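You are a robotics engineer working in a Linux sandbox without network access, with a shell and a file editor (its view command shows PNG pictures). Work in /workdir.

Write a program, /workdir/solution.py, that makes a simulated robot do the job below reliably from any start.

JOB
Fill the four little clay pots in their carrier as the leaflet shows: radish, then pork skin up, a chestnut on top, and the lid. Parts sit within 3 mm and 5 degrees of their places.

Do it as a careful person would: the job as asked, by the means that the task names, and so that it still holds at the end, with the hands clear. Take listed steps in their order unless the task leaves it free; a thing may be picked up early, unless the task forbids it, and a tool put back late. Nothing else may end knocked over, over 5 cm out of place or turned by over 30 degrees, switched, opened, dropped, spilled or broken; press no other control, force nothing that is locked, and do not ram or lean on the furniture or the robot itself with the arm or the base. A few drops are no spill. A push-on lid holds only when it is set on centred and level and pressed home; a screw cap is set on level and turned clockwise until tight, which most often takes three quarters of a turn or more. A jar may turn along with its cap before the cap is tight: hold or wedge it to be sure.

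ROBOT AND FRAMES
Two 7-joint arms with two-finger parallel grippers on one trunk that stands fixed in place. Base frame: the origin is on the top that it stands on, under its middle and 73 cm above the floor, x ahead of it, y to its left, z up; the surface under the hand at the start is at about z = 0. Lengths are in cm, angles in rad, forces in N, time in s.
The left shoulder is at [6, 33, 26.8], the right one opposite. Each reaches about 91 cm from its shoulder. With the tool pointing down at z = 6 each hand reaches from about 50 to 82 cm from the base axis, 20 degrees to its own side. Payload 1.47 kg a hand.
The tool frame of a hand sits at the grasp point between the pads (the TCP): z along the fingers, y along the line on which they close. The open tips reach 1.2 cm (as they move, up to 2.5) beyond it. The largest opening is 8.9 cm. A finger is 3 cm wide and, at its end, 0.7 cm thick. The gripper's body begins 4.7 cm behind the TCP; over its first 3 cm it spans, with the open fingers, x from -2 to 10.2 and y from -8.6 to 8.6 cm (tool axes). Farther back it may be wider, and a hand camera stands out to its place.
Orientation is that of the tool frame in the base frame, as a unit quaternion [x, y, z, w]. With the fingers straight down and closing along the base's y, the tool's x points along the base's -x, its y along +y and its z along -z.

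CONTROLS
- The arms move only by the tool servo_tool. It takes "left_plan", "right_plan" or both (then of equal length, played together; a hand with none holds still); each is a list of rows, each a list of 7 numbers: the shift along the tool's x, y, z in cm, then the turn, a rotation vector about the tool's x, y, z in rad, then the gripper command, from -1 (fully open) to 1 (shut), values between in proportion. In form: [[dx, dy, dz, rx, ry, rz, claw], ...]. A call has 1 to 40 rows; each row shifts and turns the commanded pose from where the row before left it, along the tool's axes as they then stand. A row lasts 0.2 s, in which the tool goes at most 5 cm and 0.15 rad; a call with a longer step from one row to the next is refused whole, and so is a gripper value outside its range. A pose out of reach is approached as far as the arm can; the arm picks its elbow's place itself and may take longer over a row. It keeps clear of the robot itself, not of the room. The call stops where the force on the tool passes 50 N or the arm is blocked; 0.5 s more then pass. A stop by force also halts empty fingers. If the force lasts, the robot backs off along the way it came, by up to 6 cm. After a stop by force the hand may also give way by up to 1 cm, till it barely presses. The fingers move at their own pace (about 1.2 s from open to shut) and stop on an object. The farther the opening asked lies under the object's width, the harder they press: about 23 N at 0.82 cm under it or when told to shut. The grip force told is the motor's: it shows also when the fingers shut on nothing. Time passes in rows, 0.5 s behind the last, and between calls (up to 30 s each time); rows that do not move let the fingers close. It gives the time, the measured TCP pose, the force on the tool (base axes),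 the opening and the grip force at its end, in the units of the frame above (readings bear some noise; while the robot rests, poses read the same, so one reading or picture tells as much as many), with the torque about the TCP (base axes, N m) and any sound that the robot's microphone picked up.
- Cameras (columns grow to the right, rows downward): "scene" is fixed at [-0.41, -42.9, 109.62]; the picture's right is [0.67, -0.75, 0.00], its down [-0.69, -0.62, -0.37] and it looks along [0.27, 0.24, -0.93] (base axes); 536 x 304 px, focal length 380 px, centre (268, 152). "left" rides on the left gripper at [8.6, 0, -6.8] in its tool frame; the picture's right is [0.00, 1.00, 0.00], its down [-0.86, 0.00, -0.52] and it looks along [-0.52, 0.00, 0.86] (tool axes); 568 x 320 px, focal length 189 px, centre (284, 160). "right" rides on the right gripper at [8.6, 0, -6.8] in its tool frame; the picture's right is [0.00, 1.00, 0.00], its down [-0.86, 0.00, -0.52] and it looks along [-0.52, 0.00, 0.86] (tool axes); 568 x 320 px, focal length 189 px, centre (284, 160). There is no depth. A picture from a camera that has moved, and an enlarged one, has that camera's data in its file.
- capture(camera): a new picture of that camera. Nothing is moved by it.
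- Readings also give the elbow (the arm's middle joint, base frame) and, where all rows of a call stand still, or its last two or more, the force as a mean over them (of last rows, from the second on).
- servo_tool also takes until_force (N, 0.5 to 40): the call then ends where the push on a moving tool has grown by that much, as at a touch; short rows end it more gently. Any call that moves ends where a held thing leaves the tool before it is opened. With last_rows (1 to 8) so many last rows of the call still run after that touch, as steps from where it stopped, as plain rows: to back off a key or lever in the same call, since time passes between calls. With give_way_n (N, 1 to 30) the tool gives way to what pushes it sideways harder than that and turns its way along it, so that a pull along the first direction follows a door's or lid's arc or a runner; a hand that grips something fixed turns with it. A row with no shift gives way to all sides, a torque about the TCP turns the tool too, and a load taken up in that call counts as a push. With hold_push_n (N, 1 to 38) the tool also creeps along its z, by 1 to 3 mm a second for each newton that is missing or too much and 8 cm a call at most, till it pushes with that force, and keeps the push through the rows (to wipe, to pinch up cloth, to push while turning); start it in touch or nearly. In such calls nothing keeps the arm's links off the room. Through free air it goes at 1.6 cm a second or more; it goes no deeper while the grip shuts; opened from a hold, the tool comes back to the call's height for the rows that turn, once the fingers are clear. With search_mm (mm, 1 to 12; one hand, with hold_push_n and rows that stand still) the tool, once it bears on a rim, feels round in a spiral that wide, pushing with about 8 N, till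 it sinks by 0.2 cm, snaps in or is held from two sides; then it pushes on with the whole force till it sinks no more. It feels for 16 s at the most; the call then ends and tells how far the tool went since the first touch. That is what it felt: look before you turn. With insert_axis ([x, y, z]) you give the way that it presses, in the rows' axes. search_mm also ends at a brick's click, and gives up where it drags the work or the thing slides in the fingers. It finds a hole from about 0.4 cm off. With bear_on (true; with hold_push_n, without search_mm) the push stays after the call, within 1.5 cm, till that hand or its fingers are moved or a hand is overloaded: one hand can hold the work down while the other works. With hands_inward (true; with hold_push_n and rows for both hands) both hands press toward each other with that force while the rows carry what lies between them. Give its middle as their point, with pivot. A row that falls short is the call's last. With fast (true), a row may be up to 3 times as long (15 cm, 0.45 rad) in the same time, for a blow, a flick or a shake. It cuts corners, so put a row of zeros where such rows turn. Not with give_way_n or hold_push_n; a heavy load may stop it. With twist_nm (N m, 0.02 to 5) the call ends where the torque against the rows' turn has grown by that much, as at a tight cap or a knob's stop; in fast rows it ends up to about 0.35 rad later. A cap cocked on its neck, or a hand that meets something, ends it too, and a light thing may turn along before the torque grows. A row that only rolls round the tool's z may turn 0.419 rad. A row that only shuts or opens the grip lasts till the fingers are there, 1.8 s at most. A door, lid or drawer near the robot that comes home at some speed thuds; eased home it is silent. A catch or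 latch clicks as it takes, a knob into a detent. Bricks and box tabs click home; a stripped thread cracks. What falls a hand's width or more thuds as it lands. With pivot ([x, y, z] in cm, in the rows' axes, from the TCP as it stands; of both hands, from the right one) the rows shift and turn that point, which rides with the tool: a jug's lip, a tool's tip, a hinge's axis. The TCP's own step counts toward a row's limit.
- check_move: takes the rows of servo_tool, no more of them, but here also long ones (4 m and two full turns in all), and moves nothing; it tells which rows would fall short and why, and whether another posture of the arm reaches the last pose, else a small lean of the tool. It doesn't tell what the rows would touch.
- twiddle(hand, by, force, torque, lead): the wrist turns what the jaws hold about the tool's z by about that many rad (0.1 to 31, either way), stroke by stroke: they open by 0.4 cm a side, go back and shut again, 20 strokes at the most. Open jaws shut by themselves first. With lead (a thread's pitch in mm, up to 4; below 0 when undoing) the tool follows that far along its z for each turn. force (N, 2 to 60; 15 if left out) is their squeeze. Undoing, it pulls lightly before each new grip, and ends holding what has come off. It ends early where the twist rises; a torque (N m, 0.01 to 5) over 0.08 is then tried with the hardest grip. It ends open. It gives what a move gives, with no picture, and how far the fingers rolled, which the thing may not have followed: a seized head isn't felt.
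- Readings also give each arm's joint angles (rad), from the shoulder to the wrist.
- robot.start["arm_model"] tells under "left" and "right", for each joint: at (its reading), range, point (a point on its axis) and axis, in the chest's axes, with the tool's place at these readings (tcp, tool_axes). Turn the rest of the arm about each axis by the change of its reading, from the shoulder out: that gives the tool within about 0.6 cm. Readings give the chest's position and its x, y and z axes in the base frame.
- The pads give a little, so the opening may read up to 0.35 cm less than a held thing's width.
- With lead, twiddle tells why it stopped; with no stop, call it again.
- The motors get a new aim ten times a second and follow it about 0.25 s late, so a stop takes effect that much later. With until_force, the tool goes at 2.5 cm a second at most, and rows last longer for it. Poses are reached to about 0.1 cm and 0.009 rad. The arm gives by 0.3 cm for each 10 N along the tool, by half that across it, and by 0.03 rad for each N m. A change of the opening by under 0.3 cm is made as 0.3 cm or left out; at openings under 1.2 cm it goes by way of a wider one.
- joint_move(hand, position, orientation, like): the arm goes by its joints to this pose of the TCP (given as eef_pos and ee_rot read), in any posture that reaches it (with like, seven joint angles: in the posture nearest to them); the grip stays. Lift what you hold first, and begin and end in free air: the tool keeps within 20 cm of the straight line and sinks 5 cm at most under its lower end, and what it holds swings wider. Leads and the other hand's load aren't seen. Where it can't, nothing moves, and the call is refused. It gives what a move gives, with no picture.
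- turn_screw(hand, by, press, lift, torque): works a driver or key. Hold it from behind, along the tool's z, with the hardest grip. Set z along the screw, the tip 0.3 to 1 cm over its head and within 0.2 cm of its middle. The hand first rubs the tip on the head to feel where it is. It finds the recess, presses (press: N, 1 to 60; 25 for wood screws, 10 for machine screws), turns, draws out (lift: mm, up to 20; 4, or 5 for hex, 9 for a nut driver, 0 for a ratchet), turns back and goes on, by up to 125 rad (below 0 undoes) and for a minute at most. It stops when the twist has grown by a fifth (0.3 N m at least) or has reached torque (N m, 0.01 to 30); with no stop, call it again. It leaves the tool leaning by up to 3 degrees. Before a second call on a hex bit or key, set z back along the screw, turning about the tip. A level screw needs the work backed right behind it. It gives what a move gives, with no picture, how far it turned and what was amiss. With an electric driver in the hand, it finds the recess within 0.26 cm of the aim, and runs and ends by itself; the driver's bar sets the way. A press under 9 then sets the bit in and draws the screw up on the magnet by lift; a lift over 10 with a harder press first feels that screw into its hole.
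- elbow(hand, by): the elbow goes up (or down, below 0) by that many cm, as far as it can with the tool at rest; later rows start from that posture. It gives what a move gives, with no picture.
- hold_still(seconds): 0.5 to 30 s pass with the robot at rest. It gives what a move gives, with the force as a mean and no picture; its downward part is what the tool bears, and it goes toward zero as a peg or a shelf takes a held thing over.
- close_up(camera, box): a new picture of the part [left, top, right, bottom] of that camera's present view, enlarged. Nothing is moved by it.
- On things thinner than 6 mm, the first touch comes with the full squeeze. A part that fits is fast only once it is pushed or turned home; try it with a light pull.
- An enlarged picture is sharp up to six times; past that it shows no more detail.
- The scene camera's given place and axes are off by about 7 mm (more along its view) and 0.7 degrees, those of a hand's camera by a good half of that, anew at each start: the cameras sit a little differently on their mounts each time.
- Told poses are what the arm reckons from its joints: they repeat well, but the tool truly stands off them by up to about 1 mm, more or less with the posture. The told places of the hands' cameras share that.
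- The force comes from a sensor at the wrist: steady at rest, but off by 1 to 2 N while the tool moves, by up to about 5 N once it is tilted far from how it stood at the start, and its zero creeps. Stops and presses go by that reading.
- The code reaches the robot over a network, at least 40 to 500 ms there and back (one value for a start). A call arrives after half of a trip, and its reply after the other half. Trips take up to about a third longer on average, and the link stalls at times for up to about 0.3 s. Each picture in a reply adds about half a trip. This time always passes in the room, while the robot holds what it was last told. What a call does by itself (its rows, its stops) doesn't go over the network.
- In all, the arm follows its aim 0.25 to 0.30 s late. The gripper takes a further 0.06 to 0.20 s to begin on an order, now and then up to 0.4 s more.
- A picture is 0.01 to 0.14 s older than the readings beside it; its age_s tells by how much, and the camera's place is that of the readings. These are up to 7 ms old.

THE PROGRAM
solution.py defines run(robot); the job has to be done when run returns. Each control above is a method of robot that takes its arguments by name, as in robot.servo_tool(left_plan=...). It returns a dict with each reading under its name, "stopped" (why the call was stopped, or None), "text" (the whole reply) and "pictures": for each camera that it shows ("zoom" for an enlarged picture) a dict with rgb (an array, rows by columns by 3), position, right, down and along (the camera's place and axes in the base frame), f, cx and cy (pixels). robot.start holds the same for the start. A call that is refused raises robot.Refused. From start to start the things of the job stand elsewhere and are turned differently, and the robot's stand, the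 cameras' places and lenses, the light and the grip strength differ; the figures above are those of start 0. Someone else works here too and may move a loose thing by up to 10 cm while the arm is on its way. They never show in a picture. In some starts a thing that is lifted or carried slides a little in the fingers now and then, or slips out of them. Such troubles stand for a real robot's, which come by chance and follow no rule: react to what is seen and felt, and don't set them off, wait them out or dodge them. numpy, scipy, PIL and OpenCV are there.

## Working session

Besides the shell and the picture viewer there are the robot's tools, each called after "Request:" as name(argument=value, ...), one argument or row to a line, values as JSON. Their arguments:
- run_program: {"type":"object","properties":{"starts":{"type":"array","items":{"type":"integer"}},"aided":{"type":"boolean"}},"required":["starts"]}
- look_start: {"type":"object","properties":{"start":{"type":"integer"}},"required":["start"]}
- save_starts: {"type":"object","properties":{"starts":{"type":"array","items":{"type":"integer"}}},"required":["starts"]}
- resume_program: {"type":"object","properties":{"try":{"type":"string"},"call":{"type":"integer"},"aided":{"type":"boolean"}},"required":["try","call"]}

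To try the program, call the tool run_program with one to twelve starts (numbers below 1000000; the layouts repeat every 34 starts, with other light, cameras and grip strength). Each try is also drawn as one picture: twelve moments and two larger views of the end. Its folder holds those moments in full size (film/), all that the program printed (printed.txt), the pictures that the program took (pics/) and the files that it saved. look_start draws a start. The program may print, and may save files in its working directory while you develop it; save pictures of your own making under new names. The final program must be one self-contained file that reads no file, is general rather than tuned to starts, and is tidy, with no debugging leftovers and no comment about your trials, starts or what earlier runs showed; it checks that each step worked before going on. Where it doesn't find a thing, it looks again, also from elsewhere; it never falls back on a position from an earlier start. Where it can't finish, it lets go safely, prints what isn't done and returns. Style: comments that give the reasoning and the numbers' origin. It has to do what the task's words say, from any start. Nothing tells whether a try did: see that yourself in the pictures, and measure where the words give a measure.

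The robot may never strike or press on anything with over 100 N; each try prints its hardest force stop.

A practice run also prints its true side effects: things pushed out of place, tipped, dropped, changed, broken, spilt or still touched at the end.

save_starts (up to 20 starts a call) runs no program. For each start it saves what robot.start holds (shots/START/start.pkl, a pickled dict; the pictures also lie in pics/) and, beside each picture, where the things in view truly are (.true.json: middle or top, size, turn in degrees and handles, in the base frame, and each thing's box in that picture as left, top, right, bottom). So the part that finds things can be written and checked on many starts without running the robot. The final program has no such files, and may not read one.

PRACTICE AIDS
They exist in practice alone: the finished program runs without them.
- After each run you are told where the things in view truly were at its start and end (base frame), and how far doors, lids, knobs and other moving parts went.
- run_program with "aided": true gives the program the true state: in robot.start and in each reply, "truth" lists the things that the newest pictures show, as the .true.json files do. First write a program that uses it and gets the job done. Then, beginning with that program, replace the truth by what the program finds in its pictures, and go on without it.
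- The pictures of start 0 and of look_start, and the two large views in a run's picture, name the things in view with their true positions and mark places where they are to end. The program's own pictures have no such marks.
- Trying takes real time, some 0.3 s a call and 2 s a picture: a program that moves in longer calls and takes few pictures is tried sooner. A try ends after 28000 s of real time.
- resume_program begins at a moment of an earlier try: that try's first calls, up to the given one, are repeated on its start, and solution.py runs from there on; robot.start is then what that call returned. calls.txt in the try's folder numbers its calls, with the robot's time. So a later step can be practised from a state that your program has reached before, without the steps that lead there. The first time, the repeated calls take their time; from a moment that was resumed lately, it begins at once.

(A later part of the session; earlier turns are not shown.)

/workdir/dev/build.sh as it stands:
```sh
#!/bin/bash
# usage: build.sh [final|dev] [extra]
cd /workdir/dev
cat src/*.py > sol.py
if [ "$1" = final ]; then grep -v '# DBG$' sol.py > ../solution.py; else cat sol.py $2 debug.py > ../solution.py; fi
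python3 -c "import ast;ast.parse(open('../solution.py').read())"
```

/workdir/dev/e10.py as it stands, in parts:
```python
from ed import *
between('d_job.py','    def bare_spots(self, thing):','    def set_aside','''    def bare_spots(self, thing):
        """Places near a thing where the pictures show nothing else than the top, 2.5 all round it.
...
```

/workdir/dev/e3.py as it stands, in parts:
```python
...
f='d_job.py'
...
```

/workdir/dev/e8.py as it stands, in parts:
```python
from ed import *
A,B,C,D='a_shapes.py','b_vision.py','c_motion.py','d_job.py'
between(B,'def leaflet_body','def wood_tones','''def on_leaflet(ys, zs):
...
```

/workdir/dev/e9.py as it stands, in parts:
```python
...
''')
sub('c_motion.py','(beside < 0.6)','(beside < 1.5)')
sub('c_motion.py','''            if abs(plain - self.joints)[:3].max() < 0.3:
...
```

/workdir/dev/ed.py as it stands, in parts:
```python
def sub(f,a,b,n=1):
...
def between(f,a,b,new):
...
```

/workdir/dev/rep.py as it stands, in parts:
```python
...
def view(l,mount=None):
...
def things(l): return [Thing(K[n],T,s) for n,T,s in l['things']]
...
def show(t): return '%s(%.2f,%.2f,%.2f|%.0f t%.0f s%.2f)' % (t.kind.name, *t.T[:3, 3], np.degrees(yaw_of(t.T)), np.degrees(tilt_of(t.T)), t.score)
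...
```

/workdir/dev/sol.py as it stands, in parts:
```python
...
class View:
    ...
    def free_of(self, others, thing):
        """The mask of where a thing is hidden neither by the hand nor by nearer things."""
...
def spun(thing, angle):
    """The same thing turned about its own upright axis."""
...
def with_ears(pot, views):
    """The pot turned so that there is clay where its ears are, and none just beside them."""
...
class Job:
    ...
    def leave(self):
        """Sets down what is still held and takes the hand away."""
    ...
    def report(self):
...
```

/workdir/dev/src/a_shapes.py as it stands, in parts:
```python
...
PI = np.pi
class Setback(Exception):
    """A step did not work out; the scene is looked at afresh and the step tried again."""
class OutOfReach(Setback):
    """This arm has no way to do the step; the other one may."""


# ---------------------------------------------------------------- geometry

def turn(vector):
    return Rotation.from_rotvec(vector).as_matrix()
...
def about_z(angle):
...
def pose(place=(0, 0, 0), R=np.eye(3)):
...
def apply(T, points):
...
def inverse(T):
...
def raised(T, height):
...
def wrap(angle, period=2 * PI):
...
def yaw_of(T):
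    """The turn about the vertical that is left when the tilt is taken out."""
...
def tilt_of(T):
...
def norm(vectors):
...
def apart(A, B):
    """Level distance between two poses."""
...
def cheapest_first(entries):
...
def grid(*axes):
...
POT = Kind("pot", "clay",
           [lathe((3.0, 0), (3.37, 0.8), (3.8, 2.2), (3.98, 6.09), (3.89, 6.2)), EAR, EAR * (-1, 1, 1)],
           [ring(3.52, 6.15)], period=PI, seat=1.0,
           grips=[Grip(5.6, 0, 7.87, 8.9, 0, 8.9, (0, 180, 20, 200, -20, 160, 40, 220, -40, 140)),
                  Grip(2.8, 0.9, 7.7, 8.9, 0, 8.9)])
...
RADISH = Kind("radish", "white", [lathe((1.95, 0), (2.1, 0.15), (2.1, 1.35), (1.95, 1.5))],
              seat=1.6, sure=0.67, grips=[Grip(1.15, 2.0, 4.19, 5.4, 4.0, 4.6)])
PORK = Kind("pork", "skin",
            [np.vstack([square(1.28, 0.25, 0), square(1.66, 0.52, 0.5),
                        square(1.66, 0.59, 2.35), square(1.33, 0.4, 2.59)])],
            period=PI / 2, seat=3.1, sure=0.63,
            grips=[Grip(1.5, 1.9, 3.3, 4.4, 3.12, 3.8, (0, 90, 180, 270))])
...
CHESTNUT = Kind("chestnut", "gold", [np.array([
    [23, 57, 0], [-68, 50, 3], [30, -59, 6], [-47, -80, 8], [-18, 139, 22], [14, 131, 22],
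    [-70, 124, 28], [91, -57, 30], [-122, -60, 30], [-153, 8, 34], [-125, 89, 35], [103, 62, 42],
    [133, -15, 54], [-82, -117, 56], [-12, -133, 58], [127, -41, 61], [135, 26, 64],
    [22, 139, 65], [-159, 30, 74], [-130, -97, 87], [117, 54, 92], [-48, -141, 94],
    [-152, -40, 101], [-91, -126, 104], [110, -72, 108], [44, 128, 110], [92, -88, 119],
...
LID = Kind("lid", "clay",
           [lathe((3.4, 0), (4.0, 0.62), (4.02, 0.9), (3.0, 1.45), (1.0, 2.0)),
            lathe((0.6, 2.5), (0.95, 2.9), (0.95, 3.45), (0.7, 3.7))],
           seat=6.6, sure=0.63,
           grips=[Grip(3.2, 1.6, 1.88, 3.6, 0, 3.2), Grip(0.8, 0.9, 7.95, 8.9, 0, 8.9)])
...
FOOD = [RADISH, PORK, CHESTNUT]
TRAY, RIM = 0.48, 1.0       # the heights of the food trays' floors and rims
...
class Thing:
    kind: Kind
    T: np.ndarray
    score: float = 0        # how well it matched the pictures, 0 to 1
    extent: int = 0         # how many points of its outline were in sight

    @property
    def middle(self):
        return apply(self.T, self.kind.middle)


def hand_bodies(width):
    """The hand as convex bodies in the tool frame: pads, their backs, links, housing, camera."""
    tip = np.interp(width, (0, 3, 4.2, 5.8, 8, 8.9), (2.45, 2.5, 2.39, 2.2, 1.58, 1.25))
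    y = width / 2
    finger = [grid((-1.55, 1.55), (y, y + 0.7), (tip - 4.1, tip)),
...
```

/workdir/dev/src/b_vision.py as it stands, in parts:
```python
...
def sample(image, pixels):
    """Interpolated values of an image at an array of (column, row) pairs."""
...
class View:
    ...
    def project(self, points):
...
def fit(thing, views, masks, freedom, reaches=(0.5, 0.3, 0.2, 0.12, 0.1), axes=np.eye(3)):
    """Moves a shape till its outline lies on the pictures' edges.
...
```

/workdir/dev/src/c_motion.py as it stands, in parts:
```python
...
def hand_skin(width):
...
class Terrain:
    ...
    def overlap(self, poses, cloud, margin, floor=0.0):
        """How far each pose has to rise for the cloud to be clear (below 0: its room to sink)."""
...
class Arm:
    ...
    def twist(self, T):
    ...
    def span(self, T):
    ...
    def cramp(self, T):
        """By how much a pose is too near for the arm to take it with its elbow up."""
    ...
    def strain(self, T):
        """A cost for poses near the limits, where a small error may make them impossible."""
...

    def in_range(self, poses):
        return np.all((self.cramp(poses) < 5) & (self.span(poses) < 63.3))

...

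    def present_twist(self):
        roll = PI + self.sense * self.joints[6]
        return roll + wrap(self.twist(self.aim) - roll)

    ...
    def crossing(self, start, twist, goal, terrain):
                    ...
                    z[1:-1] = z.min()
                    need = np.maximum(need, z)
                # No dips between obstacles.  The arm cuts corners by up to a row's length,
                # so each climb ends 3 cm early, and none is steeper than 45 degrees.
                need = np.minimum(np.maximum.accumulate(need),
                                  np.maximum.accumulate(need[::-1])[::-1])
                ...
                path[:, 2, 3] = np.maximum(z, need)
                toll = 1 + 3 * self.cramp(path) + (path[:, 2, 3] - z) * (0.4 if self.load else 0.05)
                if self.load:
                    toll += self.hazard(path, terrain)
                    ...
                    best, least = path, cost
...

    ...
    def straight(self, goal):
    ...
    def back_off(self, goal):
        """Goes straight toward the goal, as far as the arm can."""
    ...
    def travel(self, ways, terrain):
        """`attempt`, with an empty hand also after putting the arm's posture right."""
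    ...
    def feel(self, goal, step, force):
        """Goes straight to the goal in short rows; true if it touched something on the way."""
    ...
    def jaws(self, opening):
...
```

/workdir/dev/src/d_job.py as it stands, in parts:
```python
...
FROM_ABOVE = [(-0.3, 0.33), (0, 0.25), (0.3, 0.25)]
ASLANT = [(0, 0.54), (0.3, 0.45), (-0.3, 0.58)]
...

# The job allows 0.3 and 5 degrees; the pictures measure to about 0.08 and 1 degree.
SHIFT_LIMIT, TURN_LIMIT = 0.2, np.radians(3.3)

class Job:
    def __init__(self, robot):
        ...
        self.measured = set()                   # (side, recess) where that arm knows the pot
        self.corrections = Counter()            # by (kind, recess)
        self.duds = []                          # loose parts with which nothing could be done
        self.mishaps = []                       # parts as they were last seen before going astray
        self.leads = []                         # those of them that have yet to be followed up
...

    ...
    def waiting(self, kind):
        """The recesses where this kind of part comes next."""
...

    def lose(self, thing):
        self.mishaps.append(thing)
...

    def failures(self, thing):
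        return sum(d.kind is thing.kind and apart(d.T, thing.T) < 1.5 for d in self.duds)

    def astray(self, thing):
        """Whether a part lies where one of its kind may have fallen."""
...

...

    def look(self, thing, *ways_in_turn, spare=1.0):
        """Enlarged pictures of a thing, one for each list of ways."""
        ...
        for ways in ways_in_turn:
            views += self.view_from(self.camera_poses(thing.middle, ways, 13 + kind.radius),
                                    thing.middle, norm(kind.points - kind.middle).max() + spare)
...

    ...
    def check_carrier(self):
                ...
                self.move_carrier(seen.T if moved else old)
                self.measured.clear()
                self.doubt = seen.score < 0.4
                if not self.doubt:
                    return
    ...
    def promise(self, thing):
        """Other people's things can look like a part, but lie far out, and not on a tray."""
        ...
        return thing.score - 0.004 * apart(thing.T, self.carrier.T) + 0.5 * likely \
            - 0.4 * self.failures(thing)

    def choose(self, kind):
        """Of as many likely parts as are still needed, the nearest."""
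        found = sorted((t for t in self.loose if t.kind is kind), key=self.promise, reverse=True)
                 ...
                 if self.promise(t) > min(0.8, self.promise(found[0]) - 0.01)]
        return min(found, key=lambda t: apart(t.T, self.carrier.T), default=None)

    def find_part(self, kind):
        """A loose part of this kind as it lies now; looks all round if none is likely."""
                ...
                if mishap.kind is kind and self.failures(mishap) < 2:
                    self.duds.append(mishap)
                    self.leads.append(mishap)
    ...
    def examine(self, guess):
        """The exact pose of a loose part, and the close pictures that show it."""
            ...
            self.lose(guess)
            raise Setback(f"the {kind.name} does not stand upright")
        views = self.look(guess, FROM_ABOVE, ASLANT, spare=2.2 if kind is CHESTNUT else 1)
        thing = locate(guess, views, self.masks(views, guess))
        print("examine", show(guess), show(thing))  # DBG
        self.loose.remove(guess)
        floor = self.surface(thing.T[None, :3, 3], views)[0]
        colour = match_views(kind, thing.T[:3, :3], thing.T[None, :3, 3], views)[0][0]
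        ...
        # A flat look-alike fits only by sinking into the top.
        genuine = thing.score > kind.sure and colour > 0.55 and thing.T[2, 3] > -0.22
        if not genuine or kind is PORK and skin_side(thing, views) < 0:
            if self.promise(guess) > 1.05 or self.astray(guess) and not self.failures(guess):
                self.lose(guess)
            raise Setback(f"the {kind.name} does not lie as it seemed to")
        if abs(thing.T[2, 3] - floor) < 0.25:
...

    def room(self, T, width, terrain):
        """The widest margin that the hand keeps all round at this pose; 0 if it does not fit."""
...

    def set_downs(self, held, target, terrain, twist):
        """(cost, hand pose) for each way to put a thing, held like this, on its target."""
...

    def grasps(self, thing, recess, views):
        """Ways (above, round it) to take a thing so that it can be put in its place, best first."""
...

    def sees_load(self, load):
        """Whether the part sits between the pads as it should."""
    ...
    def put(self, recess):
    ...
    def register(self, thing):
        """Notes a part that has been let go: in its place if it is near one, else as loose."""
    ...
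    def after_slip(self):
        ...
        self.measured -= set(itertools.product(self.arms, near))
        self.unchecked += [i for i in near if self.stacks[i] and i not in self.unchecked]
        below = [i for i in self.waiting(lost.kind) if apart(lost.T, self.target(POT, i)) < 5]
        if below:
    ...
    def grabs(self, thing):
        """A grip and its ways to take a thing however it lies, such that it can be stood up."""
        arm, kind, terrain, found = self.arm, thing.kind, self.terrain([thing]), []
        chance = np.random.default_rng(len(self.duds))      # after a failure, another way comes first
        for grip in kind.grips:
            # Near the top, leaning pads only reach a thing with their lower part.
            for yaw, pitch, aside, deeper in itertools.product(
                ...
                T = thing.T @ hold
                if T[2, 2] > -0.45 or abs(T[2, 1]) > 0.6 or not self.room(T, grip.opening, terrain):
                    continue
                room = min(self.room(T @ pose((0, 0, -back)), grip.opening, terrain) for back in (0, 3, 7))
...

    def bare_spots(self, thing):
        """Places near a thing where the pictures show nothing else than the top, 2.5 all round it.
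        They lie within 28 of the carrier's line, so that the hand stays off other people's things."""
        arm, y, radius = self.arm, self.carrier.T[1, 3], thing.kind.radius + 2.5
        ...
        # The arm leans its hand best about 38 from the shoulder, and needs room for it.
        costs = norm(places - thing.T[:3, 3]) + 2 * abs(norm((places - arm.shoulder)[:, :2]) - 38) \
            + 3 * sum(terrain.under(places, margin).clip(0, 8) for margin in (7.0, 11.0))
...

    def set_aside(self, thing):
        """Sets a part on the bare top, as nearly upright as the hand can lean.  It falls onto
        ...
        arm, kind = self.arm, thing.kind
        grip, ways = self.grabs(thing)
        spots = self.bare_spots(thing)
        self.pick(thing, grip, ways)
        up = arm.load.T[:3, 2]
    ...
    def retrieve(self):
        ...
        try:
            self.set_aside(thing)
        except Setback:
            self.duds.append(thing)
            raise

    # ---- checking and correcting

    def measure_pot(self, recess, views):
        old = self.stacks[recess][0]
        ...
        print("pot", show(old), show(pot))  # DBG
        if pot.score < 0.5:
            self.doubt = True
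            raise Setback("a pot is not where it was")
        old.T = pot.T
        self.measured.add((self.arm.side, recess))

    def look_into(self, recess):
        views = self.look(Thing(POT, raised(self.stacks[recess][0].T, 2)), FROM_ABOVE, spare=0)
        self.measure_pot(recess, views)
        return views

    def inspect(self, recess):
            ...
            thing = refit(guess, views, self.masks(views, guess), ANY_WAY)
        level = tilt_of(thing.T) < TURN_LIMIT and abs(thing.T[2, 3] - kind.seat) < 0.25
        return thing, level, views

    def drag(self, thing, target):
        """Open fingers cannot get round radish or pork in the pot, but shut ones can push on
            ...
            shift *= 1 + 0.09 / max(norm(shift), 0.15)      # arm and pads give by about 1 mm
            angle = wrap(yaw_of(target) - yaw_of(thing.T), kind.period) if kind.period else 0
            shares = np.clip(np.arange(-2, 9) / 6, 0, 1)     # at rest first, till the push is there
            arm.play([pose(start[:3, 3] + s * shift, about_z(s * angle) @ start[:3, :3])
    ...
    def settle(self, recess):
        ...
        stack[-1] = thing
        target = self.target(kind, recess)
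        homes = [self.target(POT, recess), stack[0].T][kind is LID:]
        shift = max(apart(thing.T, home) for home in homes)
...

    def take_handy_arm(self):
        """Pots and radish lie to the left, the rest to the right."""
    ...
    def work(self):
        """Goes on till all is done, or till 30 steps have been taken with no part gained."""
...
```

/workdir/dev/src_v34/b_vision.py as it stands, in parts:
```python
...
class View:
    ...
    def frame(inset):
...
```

```bash
cd /workdir/dev; cp -r src src_v41; cat > e11.py <<'EOF'
from ed import *
A,B,C,D='a_shapes.py','b_vision.py','c_motion.py','d_job.py'
sub(A,'''    """This arm has no way to do the step; the other one may."""
''','''    """This arm has no way to do the step; the other one may."""


class Mistaken(Setback):
    """What seemed to be a part is not, or does not lie as it seemed to."""
''')
sub(A,'''    @property
    def middle(self):
        return apply(self.T, self.kind.middle)
''','''    @property
    def middle(self):
        return apply(self.T, self.kind.middle)

    def turn_to(self, T):
        """The least turn about the vertical after which it looks as it would at that pose."""
        period = self.kind.period
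        return wrap(yaw_of(T) - yaw_of(self.T), period) if period else 0.0
''')
between(C,'''    def in_range(self, poses):''','''    def present_twist''','''    def in_range(self, poses, slack=1.2):
        return np.all((self.cramp(poses) < 5 + slack) & (self.span(poses) < 63.3 + slack))

    def reaches(self, T):
        """A goal leaves some slack, so that there is always a way up and out of it."""
        return self.in_range(T, 0) and abs(self.twist(T) - PI) < PI - 0.2

''')
sub(C,'''                toll = 1 + 3 * self.cramp(path) + (path[:, 2, 3] - z) * (0.4 if self.load else 0.05)
''','''                toll = 1 + 3 * (self.cramp(path) + np.maximum(self.span(path) - 63, 0)) \\
                    + (path[:, 2, 3] - z) * (0.4 if self.load else 0.05)
''')
between(D,'''# The job allows 0.3''','''class Job''','''# Both arms reach this place with ease.
BETWEEN_ARMS = np.array([32.0, 0, 0])

# The job allows 0.3 and 5 degrees; the pictures measure to about 0.08 and 1 degree.  Pork is left
# alone longer, as pushing it may move the radish too; a lid that is seated is central anyway.
SHIFT_LIMITS = {POT: 0.2, RADISH: 0.17, PORK: 0.2, CHESTNUT: 0.17, LID: 0.27}
TURN_LIMIT, TILT_LIMIT = np.radians(3.0), np.radians(3.3)


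''')
sub(D,'''        self.corrections = Counter()            # by (kind, recess)
        self.duds = []                          # loose parts with which nothing could be done
''','''        self.corrections = Counter()            # by (kind, recess, parts in its stack)
        self.duds = []                          # (loose part, the kind of setback that it gave)
''')
between(D,'''    def failures(self, thing):''','''    def astray''','''    def failures(self, thing, *reasons):
        """How often nothing came of a part as it lies now: in all, or for these reasons."""
        return sum(dud.kind is thing.kind and apart(dud.T, thing.T) < 1.5
                   for dud, reason in self.duds if reason in reasons or not reasons)

''')
sub(D,'''    def lose(self, thing):''','''    def recheck(self, recesses):
        self.unchecked += [i for i in recesses if self.stacks[i] and i not in self.unchecked]

    def lose(self, thing):''')
sub(D,'''    def look(self, thing, *ways_in_turn, spare=1.0):''','''    def look(self, thing, *ways_in_turn, spare=1.0, distance=13):''')
sub(D,'''ways, 13 + kind.radius),''','''ways, distance + kind.radius),''')
sub(D,'''                self.measured.clear()
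''','''                self.measured.clear()
                self.recheck(range(4) if moved else ())
''')
sub(D,'''            - 0.4 * self.failures(thing)
''','''            - 0.08 * self.failures(thing) - 0.32 * self.failures(thing, Mistaken)
''')
sub(D,'''        """Of as many likely parts as are still needed, the nearest."""''','''        """Of as many likely parts as are still needed, the nearest that has given least trouble."""''')
sub(D,'''        return min(found, key=lambda t: apart(t.T, self.carrier.T), default=None)''','''        return min(found, key=lambda t: (self.failures(t), apart(t.T, self.carrier.T)), default=None)''')
sub(D,'''                    self.duds.append(mishap)''','''                    self.duds.append((mishap, None))''')
sub(D,'''            raise Setback(f"the {kind.name} does not stand upright")
        views = self.look(guess, FROM_ABOVE, ASLANT, spare=2.2 if kind is CHESTNUT else 1)
''','''            raise Setback(f"the {kind.name} does not stand upright")
        # An unlikely one may lie among tall things of other people: the hand keeps well above it.
        unlikely = self.promise(guess) < 0.8
        views = self.look(guess, FROM_ABOVE, ASLANT, spare=2.2 if kind is CHESTNUT else 1,
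                          distance=25 if unlikely else 13)
''')
sub(D,'''genuine = thing.score > kind.sure and''','''genuine = thing.score > kind.sure + 0.05 * unlikely and''')
sub(D,'''self.astray(guess) and not self.failures(guess):
                self.lose(guess)
            raise Setback(f"the {kind.name} does not lie as it seemed to")''','''self.astray(guess) and not self.failures(guess, Mistaken):
                self.lose(guess)
            raise Mistaken(f"the {kind.name} does not lie as it seemed to")''')
between(D,'''    def room(self''','''    def set_downs''','''    def room(self, T, width, terrain, floor=0.0):
        """The widest margin that the hand keeps all round at this pose; 0 if it does not fit."""
        margins = (1.4, 0.6, 0.2) if self.arm.reaches(T) else ()
        return next((m for m in margins if terrain.overlap(T, hand_skin(width), m, floor) < 0), 0)

''')
between(D,'''    def grasps(self''','''    def sees_load''','''    def grasps(self, thing, views=(), recess=None):
        """Ways (above, round it) to take an upright thing, best first.
        With a recess, only such that it can then be put in its place there."""
        arm, kind, grip, found = self.arm, thing.kind, thing.kind.grips[0], []
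        stacked = [t for stack in self.stacks for t in stack if apart(t.T, thing.T) < 1.5]
        terrain = self.terrain([thing] + stacked)
        if recess is not None:
            target, at_target = self.target(kind, recess), self.terrain([thing] + self.stacks[recess])
        chance = np.random.default_rng(len(self.duds))      # after a failure, another way comes first
        # Leaning the fingers takes the wrist out from the arm's foot.  A pot's bore allows little.
        for pitch in (0, 0.12, -0.12) if kind in FOOD else (0, 0.3, -0.3, 0.55, -0.55):
            for yaw in grip.yaws:
                hold = grip.hold(yaw, pitch)
                T = thing.T @ hold
                room = self.room(T, grip.opening, terrain)
                if not room:
                    continue
                cost = 0.3 * abs(arm.twist(T) - arm.present_twist()) + 0.3 / room + arm.strain(T) \\
                    + abs(pitch) * (14 if kind in FOOD else 6) + chance.random() * self.failures(thing)
                if recess is not None:
                    ways = self.set_downs(Thing(kind, inverse(hold)), target, at_target, arm.twist(T))
                    if not ways:
                        continue
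                    cost += min(cost for cost, _ in ways)
                if kind is POT:
                    cost += abs(wrap(np.radians(yaw), PI))
                if kind is CHESTNUT:    # the tips go below the tray's rim: best along the tray
                    corners = apply(T, grid((-2, 2), (-3.3, 3.3), (2,)))
                    cost -= 3 * np.mean([sample(v.colours["tray"], v.project(corners)) for v in views])
                rise = pose(thing.T[:3, 2] * (kind.height - grip.touch + grip.depth + 3.3))
                found.append((cost, [rise @ T, T]))
            if len(found) >= 4 and min(cost for cost, _ in found) < 2.5:
                break
        return cheapest_first(found)

    def seize(self, thing, grip, ways):
        """Shuts the fingers on a thing.  Gives it as it sits in the tool frame."""
        arm, kind = self.arm, thing.kind
        arm.opening = grip.opening
        way = arm.travel(ways, self.terrain())
        if way is None:
            raise OutOfReach(f"found no way to take the {kind.name}")
        hover, grasp = way
        if abs(arm.width - grip.opening) > 0.3:
            arm.jaws(grip.opening)
        if arm.feel(grasp, 0.5, 3):
            short, back = norm(arm.T[:3, 3] - grasp[:3, 3]), (hover - grasp)[:3, 3]
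            print("touch at pick", np.round(arm.T[:3, 3] - grasp[:3, 3], 2))  # DBG
            if short > 0.45:
                arm.back_off(hover)
                raise Setback(f"the fingers met something on their way to the {kind.name}")
            arm.straight(pose(back * (short + 0.12) / norm(back)) @ grasp)    # a rim: grip higher
        taken = arm.grasp(grip)
        print("gripped", kind.name, arm.width, arm.pinch, "at", np.round(arm.T[:3, 3], 2))  # DBG
        load = Thing(kind, inverse(arm.T) @ thing.T, thing.score)
        across = apply(load.T, kind.solids[0])[:, 1]
        load.T[1, 3] -= (across.min() + across.max()) / 2       # the jaws centre it
        if not (taken and self.sees_load(load)):
            arm.jaws(grip.opening)
            arm.back_off(hover)
            raise Setback(f"the fingers did not get hold of the {kind.name}")
        return load

    def pick(self, thing, grip, ways):
        self.arm.load, self.origin = self.seize(thing, grip, ways), self.arm.aim
        self.loose.remove(thing)
        self.leads = [lead for lead in self.leads if lead is not thing]

''')
sub(D,'''        self.unchecked += [i for i in near if self.stacks[i] and i not in self.unchecked]
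        below''','''        self.recheck(near)
        below''')
sub(D,'''        chance = np.random.default_rng(len(self.duds))      # after a failure, another way comes first
        for grip in kind.grips:''','''        chance = np.random.default_rng(len(self.duds))      # after a failure, another way comes first
        floor = min(apply(thing.T, kind.points)[:, 2].min(), TRAY)      # it may lie on a tray
        for grip in kind.grips:''')
sub(D,'''                if T[2, 2] > -0.45 or abs(T[2, 1]) > 0.6 or not self.room(T, grip.opening, terrain):
''','''                if T[2, 2] > -0.45 or abs(T[2, 1]) > 0.6 \\
                        or not self.room(T, grip.opening, terrain, floor + 0.1):
''')
sub(D,'''    def bare_spots(self, thing):
        """Places near a thing where the pictures show nothing else than the top, 2.5 all round it.
''','''    def bare_spots(self, thing, near):
        """Places for a thing where the pictures show nothing else than the top, 2.5 all round it.
''')
sub(D,'''costs = norm(places - thing.T[:3, 3]) +''','''costs = norm(places - near) +''')
sub(D,'''    def set_aside(self, thing):''','''    def set_aside(self, thing, grip, ways, near):''')
sub(D,'''        grip, ways = self.grabs(thing)
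        spots = self.bare_spots(thing)
''','''        spots = self.bare_spots(thing, near)
''')
sub(D,'''            self.set_aside(thing)
        except Setback:
            self.duds.append(thing)
            raise
''','''            self.set_aside(thing, *self.grabs(thing), thing.T[:3, 3])
        except Setback as setback:
            self.duds.append((thing, type(setback)))
            raise
''')
sub(D,'''        level = tilt_of(thing.T) < TURN_LIMIT and abs(thing.T[2, 3] - kind.seat) < 0.25
        return thing, level, views
''','''        level = tilt_of(thing.T) < TILT_LIMIT and abs(thing.T[2, 3] - kind.seat) < 0.25
        if kind is LID and level:
            with suppress(Setback):     # little shows of the pot under it: too little, at times
                self.measure_pot(recess, views, 0.65)
        return thing, level, views

    def askew(self, recess):
        """Whether a pot should be set right, since all else is built on it.  Two tries will do."""
        stack, target = self.stacks[recess], self.target(POT, recess)
        limit = 0.18 if stack[-1].kind is LID else 0.13
        print("potoff %d %.2f %.1f" % (len(stack), apart(stack[0].T, target), np.degrees(stack[0].turn_to(target))))  # DBG
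        return self.corrections[POT, recess, len(stack)] < 2 and (
            apart(stack[0].T, target) > limit or abs(stack[0].turn_to(target)) > np.radians(2))

    def align(self, recess):
        """Turns and slides a pot in its recess, with all that is in it."""
        arm, stack, grip = self.arm, self.stacks[recess], POT.grips[0]
        pot, target = stack[0], self.target(POT, recess)
        self.corrections[POT, recess, len(stack)] += 1
        load = self.seize(pot, grip, self.grasps(pot))
        goal = pose(np.r_[target[:2, 3], pot.T[2, 3]], about_z(pot.turn_to(target)) @ pot.T[:3, :3])
        try:
            arm.feel(goal @ inverse(load.T), 0.05, 8)
        finally:
            moved = arm.T @ load.T @ inverse(pot.T)
            for thing in stack:
                thing.T = moved @ thing.T
            print("ALIGN", show(pot), np.round((pot.T - goal)[:3, 3], 2), "%.1f" % np.degrees(pot.turn_to(goal)))  # DBG
            arm.jaws(grip.release)
            arm.back_off(raised(arm.aim, 5))
''')
sub(D,'''    def measure_pot(self, recess, views):''','''    def measure_pot(self, recess, views, least):''')
sub(D,'''        if pot.score < 0.5:
            self.doubt = True
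            raise Setback("a pot is not where it was")
        old.T = pot.T
        self.measured.add((self.arm.side, recess))
''','''        if pot.score > least:
            old.T = pot.T
            self.measured.add((self.arm.side, recess))
        return pot.score > least
''')
sub(D,'''        self.measure_pot(recess, views)
        return views''','''        if not self.measure_pot(recess, views, 0.5):
            self.doubt = True
            raise Setback("a pot is not where it was")
        return views''')
sub(D,'''            with suppress(Setback):     # little shows of the pot under it: too little, at times
                self.measure_pot(recess, views, 0.65)
''','''            self.measure_pot(recess, views, 0.65)       # little shows of it: only a good fit counts
''')
sub(D,'''            angle = wrap(yaw_of(target) - yaw_of(thing.T), kind.period) if kind.period else 0
            shares''','''            angle = thing.turn_to(target)
            shares''')
between(D,'''        target = self.target(kind, recess)
        homes =''','''    def take_handy_arm''','''        if level and self.askew(recess):
            return self.align(recess)
        target, tries = self.target(kind, recess), (kind, recess, len(stack))
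        homes = [self.target(POT, recess), stack[0].T][kind is LID:]
        shift, angle = max(apart(thing.T, home) for home in homes), abs(thing.turn_to(target))
        good = level and shift < SHIFT_LIMITS[kind] and angle < TURN_LIMIT
        print("placed", show(thing), "shift %.2f yaw %.1f" % (shift, np.degrees(angle)), "" if good else "CORRECT")  # DBG
        if good or self.corrections[tries] >= 5:
            if not good:
                print(f"A {kind.name} stays {shift:.2f} cm and {np.degrees(angle):.1f} degrees off.")
            self.unchecked.remove(recess)
            self.measured.add((self.arm.side, recess))
            return
        self.corrections[tries] += 1
        if kind in (RADISH, PORK):
            return self.drag(thing, target)
        self.unchecked.remove(recess)
        self.loose.append(stack.pop())
        try:
            self.pick(thing, kind.grips[0], self.grasps(thing, views, recess))
        except Setback:
            self.loose.remove(thing)
            self.register(thing)
            raise
        self.put(recess)

    # ---- the whole

    def bring(self, thing, views):
        """Puts a loose part in its place; or, after failures, to where that will be easier."""
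        kind, grip = thing.kind, thing.kind.grips[0]
        # The farthest recess first, so that nothing has to be carried past finished work.
        for recess in sorted(self.waiting(kind), key=lambda i: -apart(self.target(kind, i), thing.T)):
            ways = self.grasps(thing, views, recess)
            if ways:
                break
        if self.failures(thing, OutOfReach) > 2 * bool(ways):       # one arm hands it to the other
            ways = self.grasps(thing, views)
            self.set_aside(thing, *((grip, ways) if ways else self.grabs(thing)), BETWEEN_ARMS)
        elif self.failures(thing, Setback) > 1:                     # its usual grip does not work
            self.set_aside(thing, *self.grabs(thing), thing.T[:3, 3])
        else:
            self.pick(thing, grip, ways)
            self.put(recess)

    def place(self, kind):
        guess = self.find_part(kind)
        for recess in self.waiting(kind):
            if kind is not POT and (self.arm.side, recess) not in self.measured:
                self.look_into(recess)
                self.recheck([recess] * bool(self.askew(recess)))
        if self.unchecked:
            return
        try:
            self.bring(*self.examine(guess))
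        except Setback as setback:
            self.duds.append((guess, type(setback)))
            raise

''')
EOF
PYTHONPATH=. python3 e11.py && cat smoke.py thaw.py mkresume.py exp_go.py; grep -n "bare_spots\|duds\|grasps" topple.py drops.py rep.py; ls ../runs | tail -12
```

```text
import pickle,runpy
g=runpy.run_path('/workdir/solution.py')
class R:
    class Refused(Exception): pass
    start=pickle.load(open('/workdir/shots/0/start.pkl','rb'))
j=g['Job'](R()); pickle.dumps(g['_freeze'](j)) if '_freeze' in g else 0; print('ok')
def _thaw(state, robot, read=False):
    K = {k.name: k for k in STEPS + [CARRIER]}; made = {}
    arms = {s: Arm.__new__(Arm) for s in ('left', 'right')}
    def dec(x):
        if not isinstance(x, tuple): return x
        if x[0] == 'T': return made.setdefault(x[1], Thing(K[x[2]], np.array(x[3]), x[4]))
        if x[0] == 'K': return K[x[1]]
        if x[0] == 'A': return arms[x[1]]
        if x[0] == 'N': return np.array(x[1])
        if x[0] == 'C': return Counter({dec(k): v for k, v in x[1]})
        if x[0] == 'D': return {k: dec(v) for k, v in x[1]}
        return dict(list=list, tuple=tuple, set=set)[x[0]](dec(v) for v in x[1])
    d = dec(state); init = Arm.__init__; Arm.__init__ = lambda *a: None
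    job = Job(robot); Arm.__init__ = init
    job.__dict__.update(d['job']); job.arms = arms
    if d['job'].get('lead'): job.leads.append(job.lead)
    for s, a in arms.items():
        a.__dict__.update(d[s]); a.robot = robot
        t = a.load or a.lost; a.grip = t and t.kind.grips[0]
        if read: a.read(robot.start, a.aim)
    return job
# mkresume.py RUN.START CALL exp.py -> solution.py that restores the job's state at the last step at or before CALL
import sys,pickle,subprocess,glob
r,s=sys.argv[1].split('.'); run=glob.glob('/workdir/runs/%03d_start%s'%(int(r),s))[0]
S=pickle.load(open(run+'/states.pkl','rb')); n=max(k for k in S if k<=int(sys.argv[2]))
src=open('/workdir/dev/thaw.py').read()+'''
_STATE = %r
def run(robot):
    robot.n = %d; job = _thaw(_STATE, robot, True)
    experiment(job)
'''%(S[n],n)
open('/workdir/dev/_res.py','w').write(src+open(sys.argv[3]).read())
subprocess.run(['/workdir/dev/build.sh','dev','/workdir/dev/_res.py'])
print('resume',run.split('/')[-1],'at call',n)
def experiment(job):
    job.work(); job.leave(); job.report()
topple.py:20:        self.kind = kind; self.swap_arms = False; self.leads = []; self.duds = []; self.mishaps = []
topple.py:24:            spots = self.bare_spots(thing)
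drops.py:22:            spot = self.bare_spots(arm.carried())[0] if False else self.origin[:3, 3] * (1, 1, 0)
039_start63
039_start64
039_start67
040_start37
040_start39
040_start43
040_start60
040_start61
040_start63
040_start64
040_start67
041_start60
```

```bash
cd /workdir/dev; sed -i 's/self.bare_spots(thing)$/self.bare_spots(thing, thing.T[:3, 3])/' topple.py; cat > exp_al.py <<'EOF'
def _tr(job, recess):
    job.robot.capture(camera='scene')
    tr = job.robot.last.get('truth') or []
    c = job.target(POT, recess)[:2, 3]
    car = [x for x in tr if x['name'] == 'bamboo carrier']
    print('TRUTH', [(x['name'][-8:], x['centre'], x['yaw']) for x in tr if norm(np.array(x['centre'][:2]) - c) < 2], [(x['centre'], x['yaw']) for x in car])
def experiment(job):
    job.duds = []
    job.work()
    for recess, a in ((0, 0.12), (3, -0.1)):
        _tr(job, recess)
        job.stacks[recess][0].T = spun(job.stacks[recess][0], a).T
        job.align(recess)
        _tr(job, recess)
        job.corrections.clear()
        job.recheck([recess]); job.work()
        _tr(job, recess)
    job.leave(); job.report()
EOF
python3 mkresume.py 40.37 9999 exp_al.py; python3 smoke.py; tail -5 ../runs/040_start37/log.txt; grep -n "^==" ../runs/040_start39/log.txt | head -30; grep -c . ../runs/040_start39/log.txt
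```

```text
resume 040_start37 at call 734
ok
aside right -2.2 [-1.6 -0.1 -0.6  1.8 -0.1  1.4  2.2]
   now [-2.1 -0.1 -0.1  1.8 -0.   1.4  2.1]
All four pots are filled and lidded.
done [5, 5, 5, 5] time 1124.7
real {'servo_tool': 1115, 'check_move': 97, 'joint_move': 17, 'capture': 60, 'close_up': 132, 'elbow': 27} cpu 36
14:== pot 76 101.5
27:== pot 111 155.8
41:== pot 145 220.9
50:== pot 170 251.4
59:== pot 198 293.3
74:== radish 239 350.2
110:== radish 288 392.8
127:== radish 323 454.1
145:== radish 359 513.9
156:== radish 383 544.9
168:== pork 411 580.2
183:== pork 442 638.1
195:== pork 469 678.9
207:== pork 496 715.0
219:== chestnut 524 752.6
231:== chestnut 550 794.8
243:== chestnut 576 834.7
248:== chestnut 585 844.7
256:== chestnut 595 865.9
266:== chestnut 619 907.8
279:== chestnut 647 952.0
286:== chestnut 680 995.1
299:== chestnut 729 1068.3
305:== chestnut 757 1099.1
308:== chestnut 778 1120.9
321:== chestnut 824 1194.5
326:== chestnut 858 1238.0
333:== chestnut 889 1276.6
339:== chestnut 924 1323.1
344:== chestnut 950 1353.3
410
```

Request:
resume_program(
  try="040_start37",
  call=734,
  aided=true,
)

```text
start 37: the program ran to its end; ended at 1163 s after 39 calls; force stops 0; side effects: none; picture: runs/042_start37/film.png
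truly, at the start (base frame, cm): bamboo carrier middle [28.7, -21.0, 1.0], turned -86.0 degrees; little clay pot middle [23.3, -1.0, 3.1], turned 14.0 degrees; radish round middle [48.0, 13.3, 1.3], turned -90.0 degrees; braised pork square middle [48.3, -20.7, 1.8], turned -89.0 degrees; glazed chestnut middle [23.4, -62.6, 1.4], turned -91.0 degrees; little clay lid middle [31.3, -50.5, 1.9], turned 106.0 degrees; little clay pot middle [15.7, 14.3, 3.1], turned 75.0 degrees; radish round middle [48.0, 6.1, 1.3], turned -90.0 degrees; braised pork square middle [47.9, -27.3, 1.8], turned -99.0 degrees; glazed chestnut middle [29.3, -62.8, 1.4], turned -41.0 degrees; little clay lid middle [12.5, -46.9, 1.9], turned -69.0 degrees; little clay pot middle [36.2, -1.9, 3.1], turned -6.0 degrees; radish round middle [48.0, -1.1, 1.3], turned -90.0 degrees; braised pork square middle [47.5, -33.9, 1.8], turned -91.0 degrees; glazed chestnut middle [35.3, -62.8, 1.4], turned 9.0 degrees; little clay lid middle [33.3, -38.5, 1.9], turned -80.0 degrees
truly, at the end (base frame, cm): bamboo carrier middle [28.7, -21.0, 1.0], turned -86.0 degrees; little clay pot middle [34.3, -25.7, 4.1], turned 86.0 degrees; radish round middle [33.5, -15.4, 2.4], turned -128.0 degrees; braised pork square middle [23.3, -16.2, 4.4], turned -78.0 degrees; little clay lid middle [23.8, -26.5, 8.5], turned 160.0 degrees; little clay pot middle [33.5, -15.4, 4.1], turned 93.0 degrees; radish round middle [34.3, -25.8, 2.4], turned -129.0 degrees; braised pork square middle [23.8, -26.6, 4.4], turned 3.0 degrees; little clay lid middle [33.5, -15.4, 8.5], turned 26.0 degrees; little clay pot middle [23.7, -26.6, 4.1], turned -87.0 degrees; radish round middle [23.3, -16.3, 2.4], turned -117.0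 degrees; braised pork square middle [33.5, -15.3, 4.4], turned -86.0 degrees; little clay lid middle [23.2, -16.2, 8.5], turned -17.0 degrees; little clay pot middle [23.2, -16.2, 4.1], turned 100.0 degrees; radish round middle [23.8, -26.6, 2.4], turned -119.0 degrees; braised pork square middle [34.4, -25.6, 4.4], turned -93.0 degrees
done [5, 5, 5, 5] time 1163.3 | real 73 s
```

```bash
cd /workdir/runs/042_start37; cut -c1-400 log.txt
```

```text
TRUTH [('clay pot', [34.2, -25.7, 4.1], 93.0), ('sh round', [34.2, -25.8, 2.4], -122.0)] [([28.7, -21.0, 1.0], -86.0)]
gripped pot 7.97 27.2 at [ 34.22 -25.73   6.72]
held pot [ 0.09 -0.   -0.02] score 0.47
ALIGN pot(34.29,-25.71,1.07|-86 t0 s0.80) [ 0.02  0.04 -0.01] -0.1
TRUTH [('clay pot', [34.3, -25.7, 4.1], 86.0), ('sh round', [34.3, -25.8, 2.4], -129.0)] [([28.7, -21.0, 1.0], -86.0)]
pot pot(34.29,-25.71,1.07|-86 t0 s0.80) pot(34.24,-25.66,1.06|-90 t0 s0.61)
potoff 5 0.04 -0.1
placed lid(34.41,-25.63,6.63|-99 t1 s0.82) shift 0.15 yaw 0.0 
TRUTH [('clay pot', [34.3, -25.7, 4.1], 86.0), ('sh round', [34.3, -25.8, 2.4], -129.0)] [([28.7, -21.0, 1.0], -86.0)]
TRUTH [('k square', [23.2, -16.1, 4.4], -85.0), ('chestnut', [23.2, -16.1, 6.6], -85.0), ('sh round', [23.2, -16.2, 2.4], -124.0), ('clay lid', [23.1, -16.0, 8.5], -24.0)] [([28.7, -21.0, 1.0], -86.0)]
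gripped pot 7.97 27.3 at [ 23.1  -16.01   6.69]
held pot [ 0.26 -0.01 -0.11] score 0.49
ALIGN pot(23.20,-16.11,1.09|-86 t0 s0.86) [-0.01 -0.06 -0.01] -0.2
TRUTH [('k square', [23.3, -16.2, 4.4], -78.0), ('chestnut', [23.3, -16.3, 6.6], -78.0), ('sh round', [23.3, -16.3, 2.4], -117.0), ('clay lid', [23.2, -16.2, 8.5], -17.0), ('clay pot', [23.2, -16.2, 4.1], 100.0)] [([28.7, -21.0, 1.0], -86.0)]
pot pot(23.20,-16.11,1.09|-86 t0 s0.86) pot(23.33,-16.10,1.06|-82 t0 s0.61)
potoff 5 0.06 -0.2
placed lid(23.24,-16.13,6.62|-76 t1 s0.84) shift 0.05 yaw 0.0 
TRUTH [('k square', [23.3, -16.2, 4.4], -78.0), ('chestnut', [23.3, -16.3, 6.6], -78.0), ('sh round', [23.3, -16.3, 2.4], -117.0), ('clay lid', [23.2, -16.2, 8.5], -17.0)] [([28.7, -21.0, 1.0], -86.0)]
aside right -1.2 [-1.  -0.1 -0.2  1.8 -0.   1.4  2.2]
   now [-1.  -0.1 -0.2  1.8 -0.   1.4  2.2]
aside right -2.2 [-1.5 -0.1 -0.7  1.8 -0.1  1.4  2.2]
   now [-2.1 -0.1 -0.1  1.8 -0.   1.4  2.1]
All four pots are filled and lidded.
done [5, 5, 5, 5] time 1163.3
real {'capture': 5, 'check_move': 3, 'servo_tool': 57, 'close_up': 6, 'joint_move': 1} cpu 2
```

```bash
cd /workdir/dev; cat src/*.py > sol.py; cat rep.py | head -60
```

```text
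import sys,pickle,glob,numpy as np,cv2
sys.path.insert(0,'/workdir/dev')
from sol import *
def load(run):
    run=str(run).split('.'); run=glob.glob('/workdir/runs/%03d_start%s'%(int(run[0]),run[1] if len(run)>1 else '*'))[0]
    L=pickle.load(open(run+'/log.pkl','rb'))
    F=sorted([f for f in glob.glob(run+'/pics/*.png') if '/000_' not in f],key=lambda f:int(f.split('/')[-1].split('_')[0]))
    if len(F)!=len(L): print('pictures',len(F),'logged',len(L))
    for l,f in zip(L,F[-len(L):]): l['file']=f
    return L
K={k.name:k for k in STEPS+[CARRIER]}
def view(l,mount=None):
    pic=dict(l['pic'],rgb=cv2.imread(l['file'])[...,::-1].copy())
    v=View(pic,l['mount'] if mount is None else mount,l['wood'],[apply(l['T'],b) for b in hand_bodies(l['width'])[:6]]); v.rgb=pic['rgb']; return v
def things(l): return [Thing(K[n],T,s) for n,T,s in l['things']]
def draw(v,ts,im=None,col=(0,255,0),mask=True,free=None):
    if im is None:
        im=v.rgb[...,::-1].copy()
        if mask: im[cv2.morphologyEx(v.free,cv2.MORPH_GRADIENT,np.ones((2,2)))>0]=(255,128,0)
    for t in ts:
        if v.local(t.middle)[2]<1: continue
        p,n,i=outline(t.kind,t.T,v,v.free if free is None else free)
        if len(p)==0: continue
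        for u in v.project(apply(t.T,p)): cv2.circle(im,(int(round(u[0])),int(round(u[1]))),int(v.focal>200),col,-1)
    return im
def tile(ims,cols,sc=1):
    ims=[cv2.resize(i,None,fx=sc,fy=sc,interpolation=cv2.INTER_AREA) for i in ims]
    while len(ims)%cols: ims.append(ims[0]*0)
    cv2.imwrite('/workdir/dev/img/t.png',np.vstack([np.hstack(ims[i:i+cols]) for i in range(0,len(ims),cols)]))
def show(t): return '%s(%.2f,%.2f,%.2f|%.0f t%.0f s%.2f)' % (t.kind.name, *t.T[:3, 3], np.degrees(yaw_of(t.T)), np.degrees(tilt_of(t.T)), t.score)
class Fake:
    class Refused(Exception): pass
    def __init__(s,start): s.start=pickle.load(open('/workdir/shots/%d/start.pkl'%(start%34),'rb')); s.n=0; s.time=0
exec(open('/workdir/dev/thaw.py').read())
def job_at(run,n):
    r,st=str(run).split('.'); S=pickle.load(open(glob.glob('/workdir/runs/%03d_start%s'%(int(r),st))[0]+'/states.pkl','rb'))
    return _thaw(S[max(k for k in S if k<=n)],Fake(int(st)))
if __name__=='__main__':
    # rep.py run cols scale n1 n2 ... : pictures with the model as it stood at the next picture
    L=load(sys.argv[1]); ims=[]
    for n in sys.argv[4:]:
        i=min(range(len(L)),key=lambda i:abs(L[i]['n']-int(n))); l=L[i]; v=view(l); nx=L[min(i+2,len(L)-1)]
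        ts=things(nx)
        if l['load']: ts.append(Thing(K[l['load'][0]],l['T']@l['load'][1]))
        im=draw(v,ts); cv2.putText(im,str(l['n']),(3,16),0,0.6,(0,255,255),2); ims.append(im)
    tile(ims,int(sys.argv[2]),float(sys.argv[3]))
```

```bash
cd /workdir/dev; cat > t13.py <<'EOF'
from rep import *
import time
def job_of(l):
    return things(l)
res={}
for run in ['42.37','40.37','40.43','40.60','40.61','40.63','40.64']:
    L=load(run)
    for i in range(len(L)-1):
        a,b=L[i],L[i+1]
        if a['point'] is None or b['point'] is None or a['load'] or b['load'] or norm(a['point']-b['point'])>0.01 or not 7<a['point'][2]<8.2: continue
        ts=things(a); pots=[t for t in ts if t.kind is POT and norm((t.middle-a['point'])[:2])<1]
        lids=[t for t in ts if t.kind is LID and norm((t.middle-a['point'])[:2])<1]
        if not pots or not lids: continue
        pot=pots[0]; V=[view(a),view(b)]; M=[v.free_of(ts,pot) for v in V]
        tr=[x for l in L[i:] for x in l['truth'] or [] if x['name']=='little clay pot' and norm(np.array(x['centre'][:2])-pot.T[:2,3])<1]
        if run=='42.37' and len(tr)>0 and abs(tr[0]['yaw']-93)<0.1: tr=tr[1:]
        ty=tr[0]['yaw'] if tr else np.degrees(yaw_of(pot.T))
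        out=[]
        for d in (0,0.1,-0.2,0.5):
            g=spun(pot,d); fr=(1,1,0.1,0.004,0.004,0.1)
            f0=fit(g,V,M,fr)
            f1=max((fit(spun(g,s),V,M,fr,(0.3,0.2,0.12,0.1)) for s in (0,0.12,-0.12,0.24,-0.24)),key=lambda t:t.score)
            f2=fit(with_ears(f0,V),V,M,fr,(0.35,0.25,0.12,0.1))
            out.append(' '.join('%5.1f/%.2f'%(wrap(np.degrees(yaw_of(f.T))-ty,180),f.score) for f in (f0,f1,f2)))
        print(run,a['n'],' | '.join(out))
EOF
python3 t13.py
```

```text
pictures 13 logged 6
42.37 747  12.0/0.26  20.5/0.26 -85.7/0.38 |  14.0/0.23  -0.7/0.24  30.7/0.24 |  -6.2/0.21   8.2/0.27  32.9/0.28 |  38.7/0.25  23.9/0.28  33.5/0.25
42.37 764  -1.3/0.46  -4.3/0.39  21.5/0.34 |   2.3/0.37   2.1/0.39  64.8/0.32 | -15.1/0.38  -7.7/0.37  10.6/0.28 |  21.9/0.37  17.1/0.32   5.3/0.27
40.37 644  -0.3/0.74  -0.2/0.74  -0.1/0.79 |   0.1/0.74  -0.3/0.74  -0.3/0.79 | -11.9/0.39  -0.2/0.74  -0.5/0.75 |  30.0/0.39  12.4/0.51 -53.2/0.29
40.37 673  -0.1/0.69  -0.1/0.69  -0.1/0.70 |  -0.0/0.69  -0.2/0.69  -0.1/0.69 |  -5.1/0.63  -0.1/0.69  -0.1/0.69 |  23.6/0.31  12.0/0.49  -0.1/0.68
40.37 701  -0.5/0.80  -0.5/0.80  -0.5/0.80 |  -0.1/0.79  -0.5/0.80  -0.5/0.81 | -10.4/0.52  -0.9/0.83  -0.6/0.80 |  24.5/0.39  12.3/0.48  -0.9/0.83
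40.37 731   0.7/0.76   0.7/0.76   0.6/0.77 |   1.4/0.76   0.6/0.76   0.7/0.76 |  -7.8/0.52   1.2/0.75   0.7/0.76 |  29.0/0.28  16.7/0.37 -87.2/0.31
40.43 579  -0.4/0.71  -0.4/0.71  -0.7/0.73 |  -0.2/0.70  -0.5/0.71  -0.7/0.73 |  -8.1/0.51  -0.4/0.71  -0.6/0.71 |  28.8/0.49  29.1/0.53  -0.7/0.72
40.43 606   0.4/0.82   0.4/0.82   0.4/0.83 |   0.4/0.81   0.4/0.82   0.4/0.83 | -11.7/0.58   0.4/0.82   0.4/0.82 |  25.8/0.36  15.6/0.46   0.4/0.82
40.43 633  -0.8/0.87  -0.8/0.87  -0.8/0.87 |  -0.7/0.89  -0.8/0.87  -0.8/0.87 | -10.7/0.58  -0.8/0.87  -0.8/0.87 |  30.1/0.40  19.9/0.41  -0.8/0.87
40.43 660  -0.9/0.83  -0.9/0.83  -0.9/0.84 |  -0.8/0.83  -0.9/0.83  -0.9/0.84 | -10.8/0.49  -0.9/0.83  -0.9/0.83 |  29.5/0.43  14.2/0.50  -0.9/0.83
40.60 584   0.2/0.74   0.2/0.74   0.2/0.75 |   1.3/0.70   0.2/0.74   0.2/0.75 |  -9.6/0.51   0.3/0.74   0.3/0.74 |  26.7/0.45  35.4/0.49   0.3/0.73
40.60 611  -0.9/0.72  -0.9/0.72  -0.9/0.74 |  -0.8/0.72  -1.0/0.72  -0.9/0.75 | -11.2/0.47  -0.8/0.72  -0.9/0.73 |  27.6/0.40  12.0/0.53  -0.9/0.73
40.60 639  -0.9/0.75  -0.9/0.75  -1.0/0.75 |  -0.8/0.75  -1.0/0.75  -1.0/0.75 |  -9.8/0.49  -0.9/0.75  -1.0/0.74 |  27.1/0.45  13.0/0.50  -1.0/0.73
40.60 667  -0.4/0.86  -0.4/0.86  -0.4/0.87 |  -0.3/0.86  -0.4/0.86  -0.4/0.87 |  -8.8/0.57  -0.4/0.86  -0.4/0.87 |  29.3/0.50  11.8/0.54  -0.4/0.86
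40.61 556   0.7/0.78   0.7/0.78   0.8/0.80 |   0.8/0.78   0.7/0.78   0.8/0.80 | -10.5/0.55   0.7/0.78   0.8/0.80 |  27.7/0.36  14.4/0.54   0.8/0.79
40.61 583  -0.5/0.86  -0.5/0.86  -0.6/0.86 |   0.3/0.81  -0.7/0.84  -0.6/0.85 |  -9.5/0.58  -1.7/0.86  -0.5/0.86 |  28.9/0.49  11.7/0.56  -1.0/0.83
40.61 611   0.6/0.84   0.6/0.84   0.6/0.85 |   0.7/0.84   0.6/0.84   0.6/0.85 |  -8.7/0.57   0.6/0.84   0.6/0.84 |  26.0/0.38  14.5/0.48   0.6/0.84
40.61 644   0.8/0.88   0.8/0.88   0.8/0.89 |   0.8/0.88   0.8/0.88   0.8/0.89 |  -8.3/0.64   0.8/0.88   0.8/0.88 |  27.8/0.31  13.7/0.51   7.8/0.62
40.63 674   0.3/0.81   0.3/0.81   0.3/0.82 |   0.4/0.82   0.3/0.81   0.3/0.82 |  -8.5/0.56   0.3/0.81   0.3/0.81 |  25.0/0.40  12.4/0.51 -48.3/0.33
40.63 701  -0.5/0.84  -0.5/0.84  -0.5/0.84 |   0.0/0.85  -0.5/0.83  -0.5/0.84 | -10.9/0.57  -0.0/0.86  -0.9/0.84 |  28.1/0.39  14.4/0.56  45.1/0.29
40.63 728  -0.4/0.88  -0.4/0.88  -0.4/0.89 |  -0.4/0.88  -0.4/0.88  -0.4/0.89 |  -9.4/0.68  -0.4/0.88  -0.4/0.89 |  29.5/0.35  12.1/0.60  -0.4/0.88
40.63 760  -0.3/0.86  -0.3/0.86  -0.4/0.86 |  -0.3/0.85  -0.3/0.86  -0.4/0.86 |  -8.6/0.50  -0.3/0.85  -0.4/0.85 |  28.4/0.46  28.2/0.47  -0.4/0.85
40.64 705  -0.4/0.82  -0.3/0.81  -0.2/0.81 |  -0.2/0.82  -0.3/0.82  -0.2/0.82 | -11.7/0.54  -0.3/0.82  -0.3/0.81 |  28.8/0.39  13.5/0.46  -0.4/0.81
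40.64 733  -0.5/0.81  -0.5/0.81  -0.5/0.83 |  -0.4/0.81  -0.5/0.81  -0.5/0.83 | -13.2/0.51  -1.1/0.80  -0.4/0.81 |  23.6/0.29  14.4/0.47  -0.4/0.81
40.64 760  -0.9/0.78  -0.9/0.78  -0.9/0.78 |  -0.8/0.78  -0.9/0.78  -0.9/0.78 |  -4.0/0.68  -0.9/0.78  -0.9/0.78 |  24.5/0.36  12.8/0.41  -0.9/0.78
40.64 787   0.1/0.91   0.1/0.91   0.1/0.92 |   0.1/0.91   0.0/0.91   0.1/0.92 |  -9.5/0.52  -0.0/0.92   0.1/0.91 |  28.5/0.43  14.6/0.57   0.0/0.91
```

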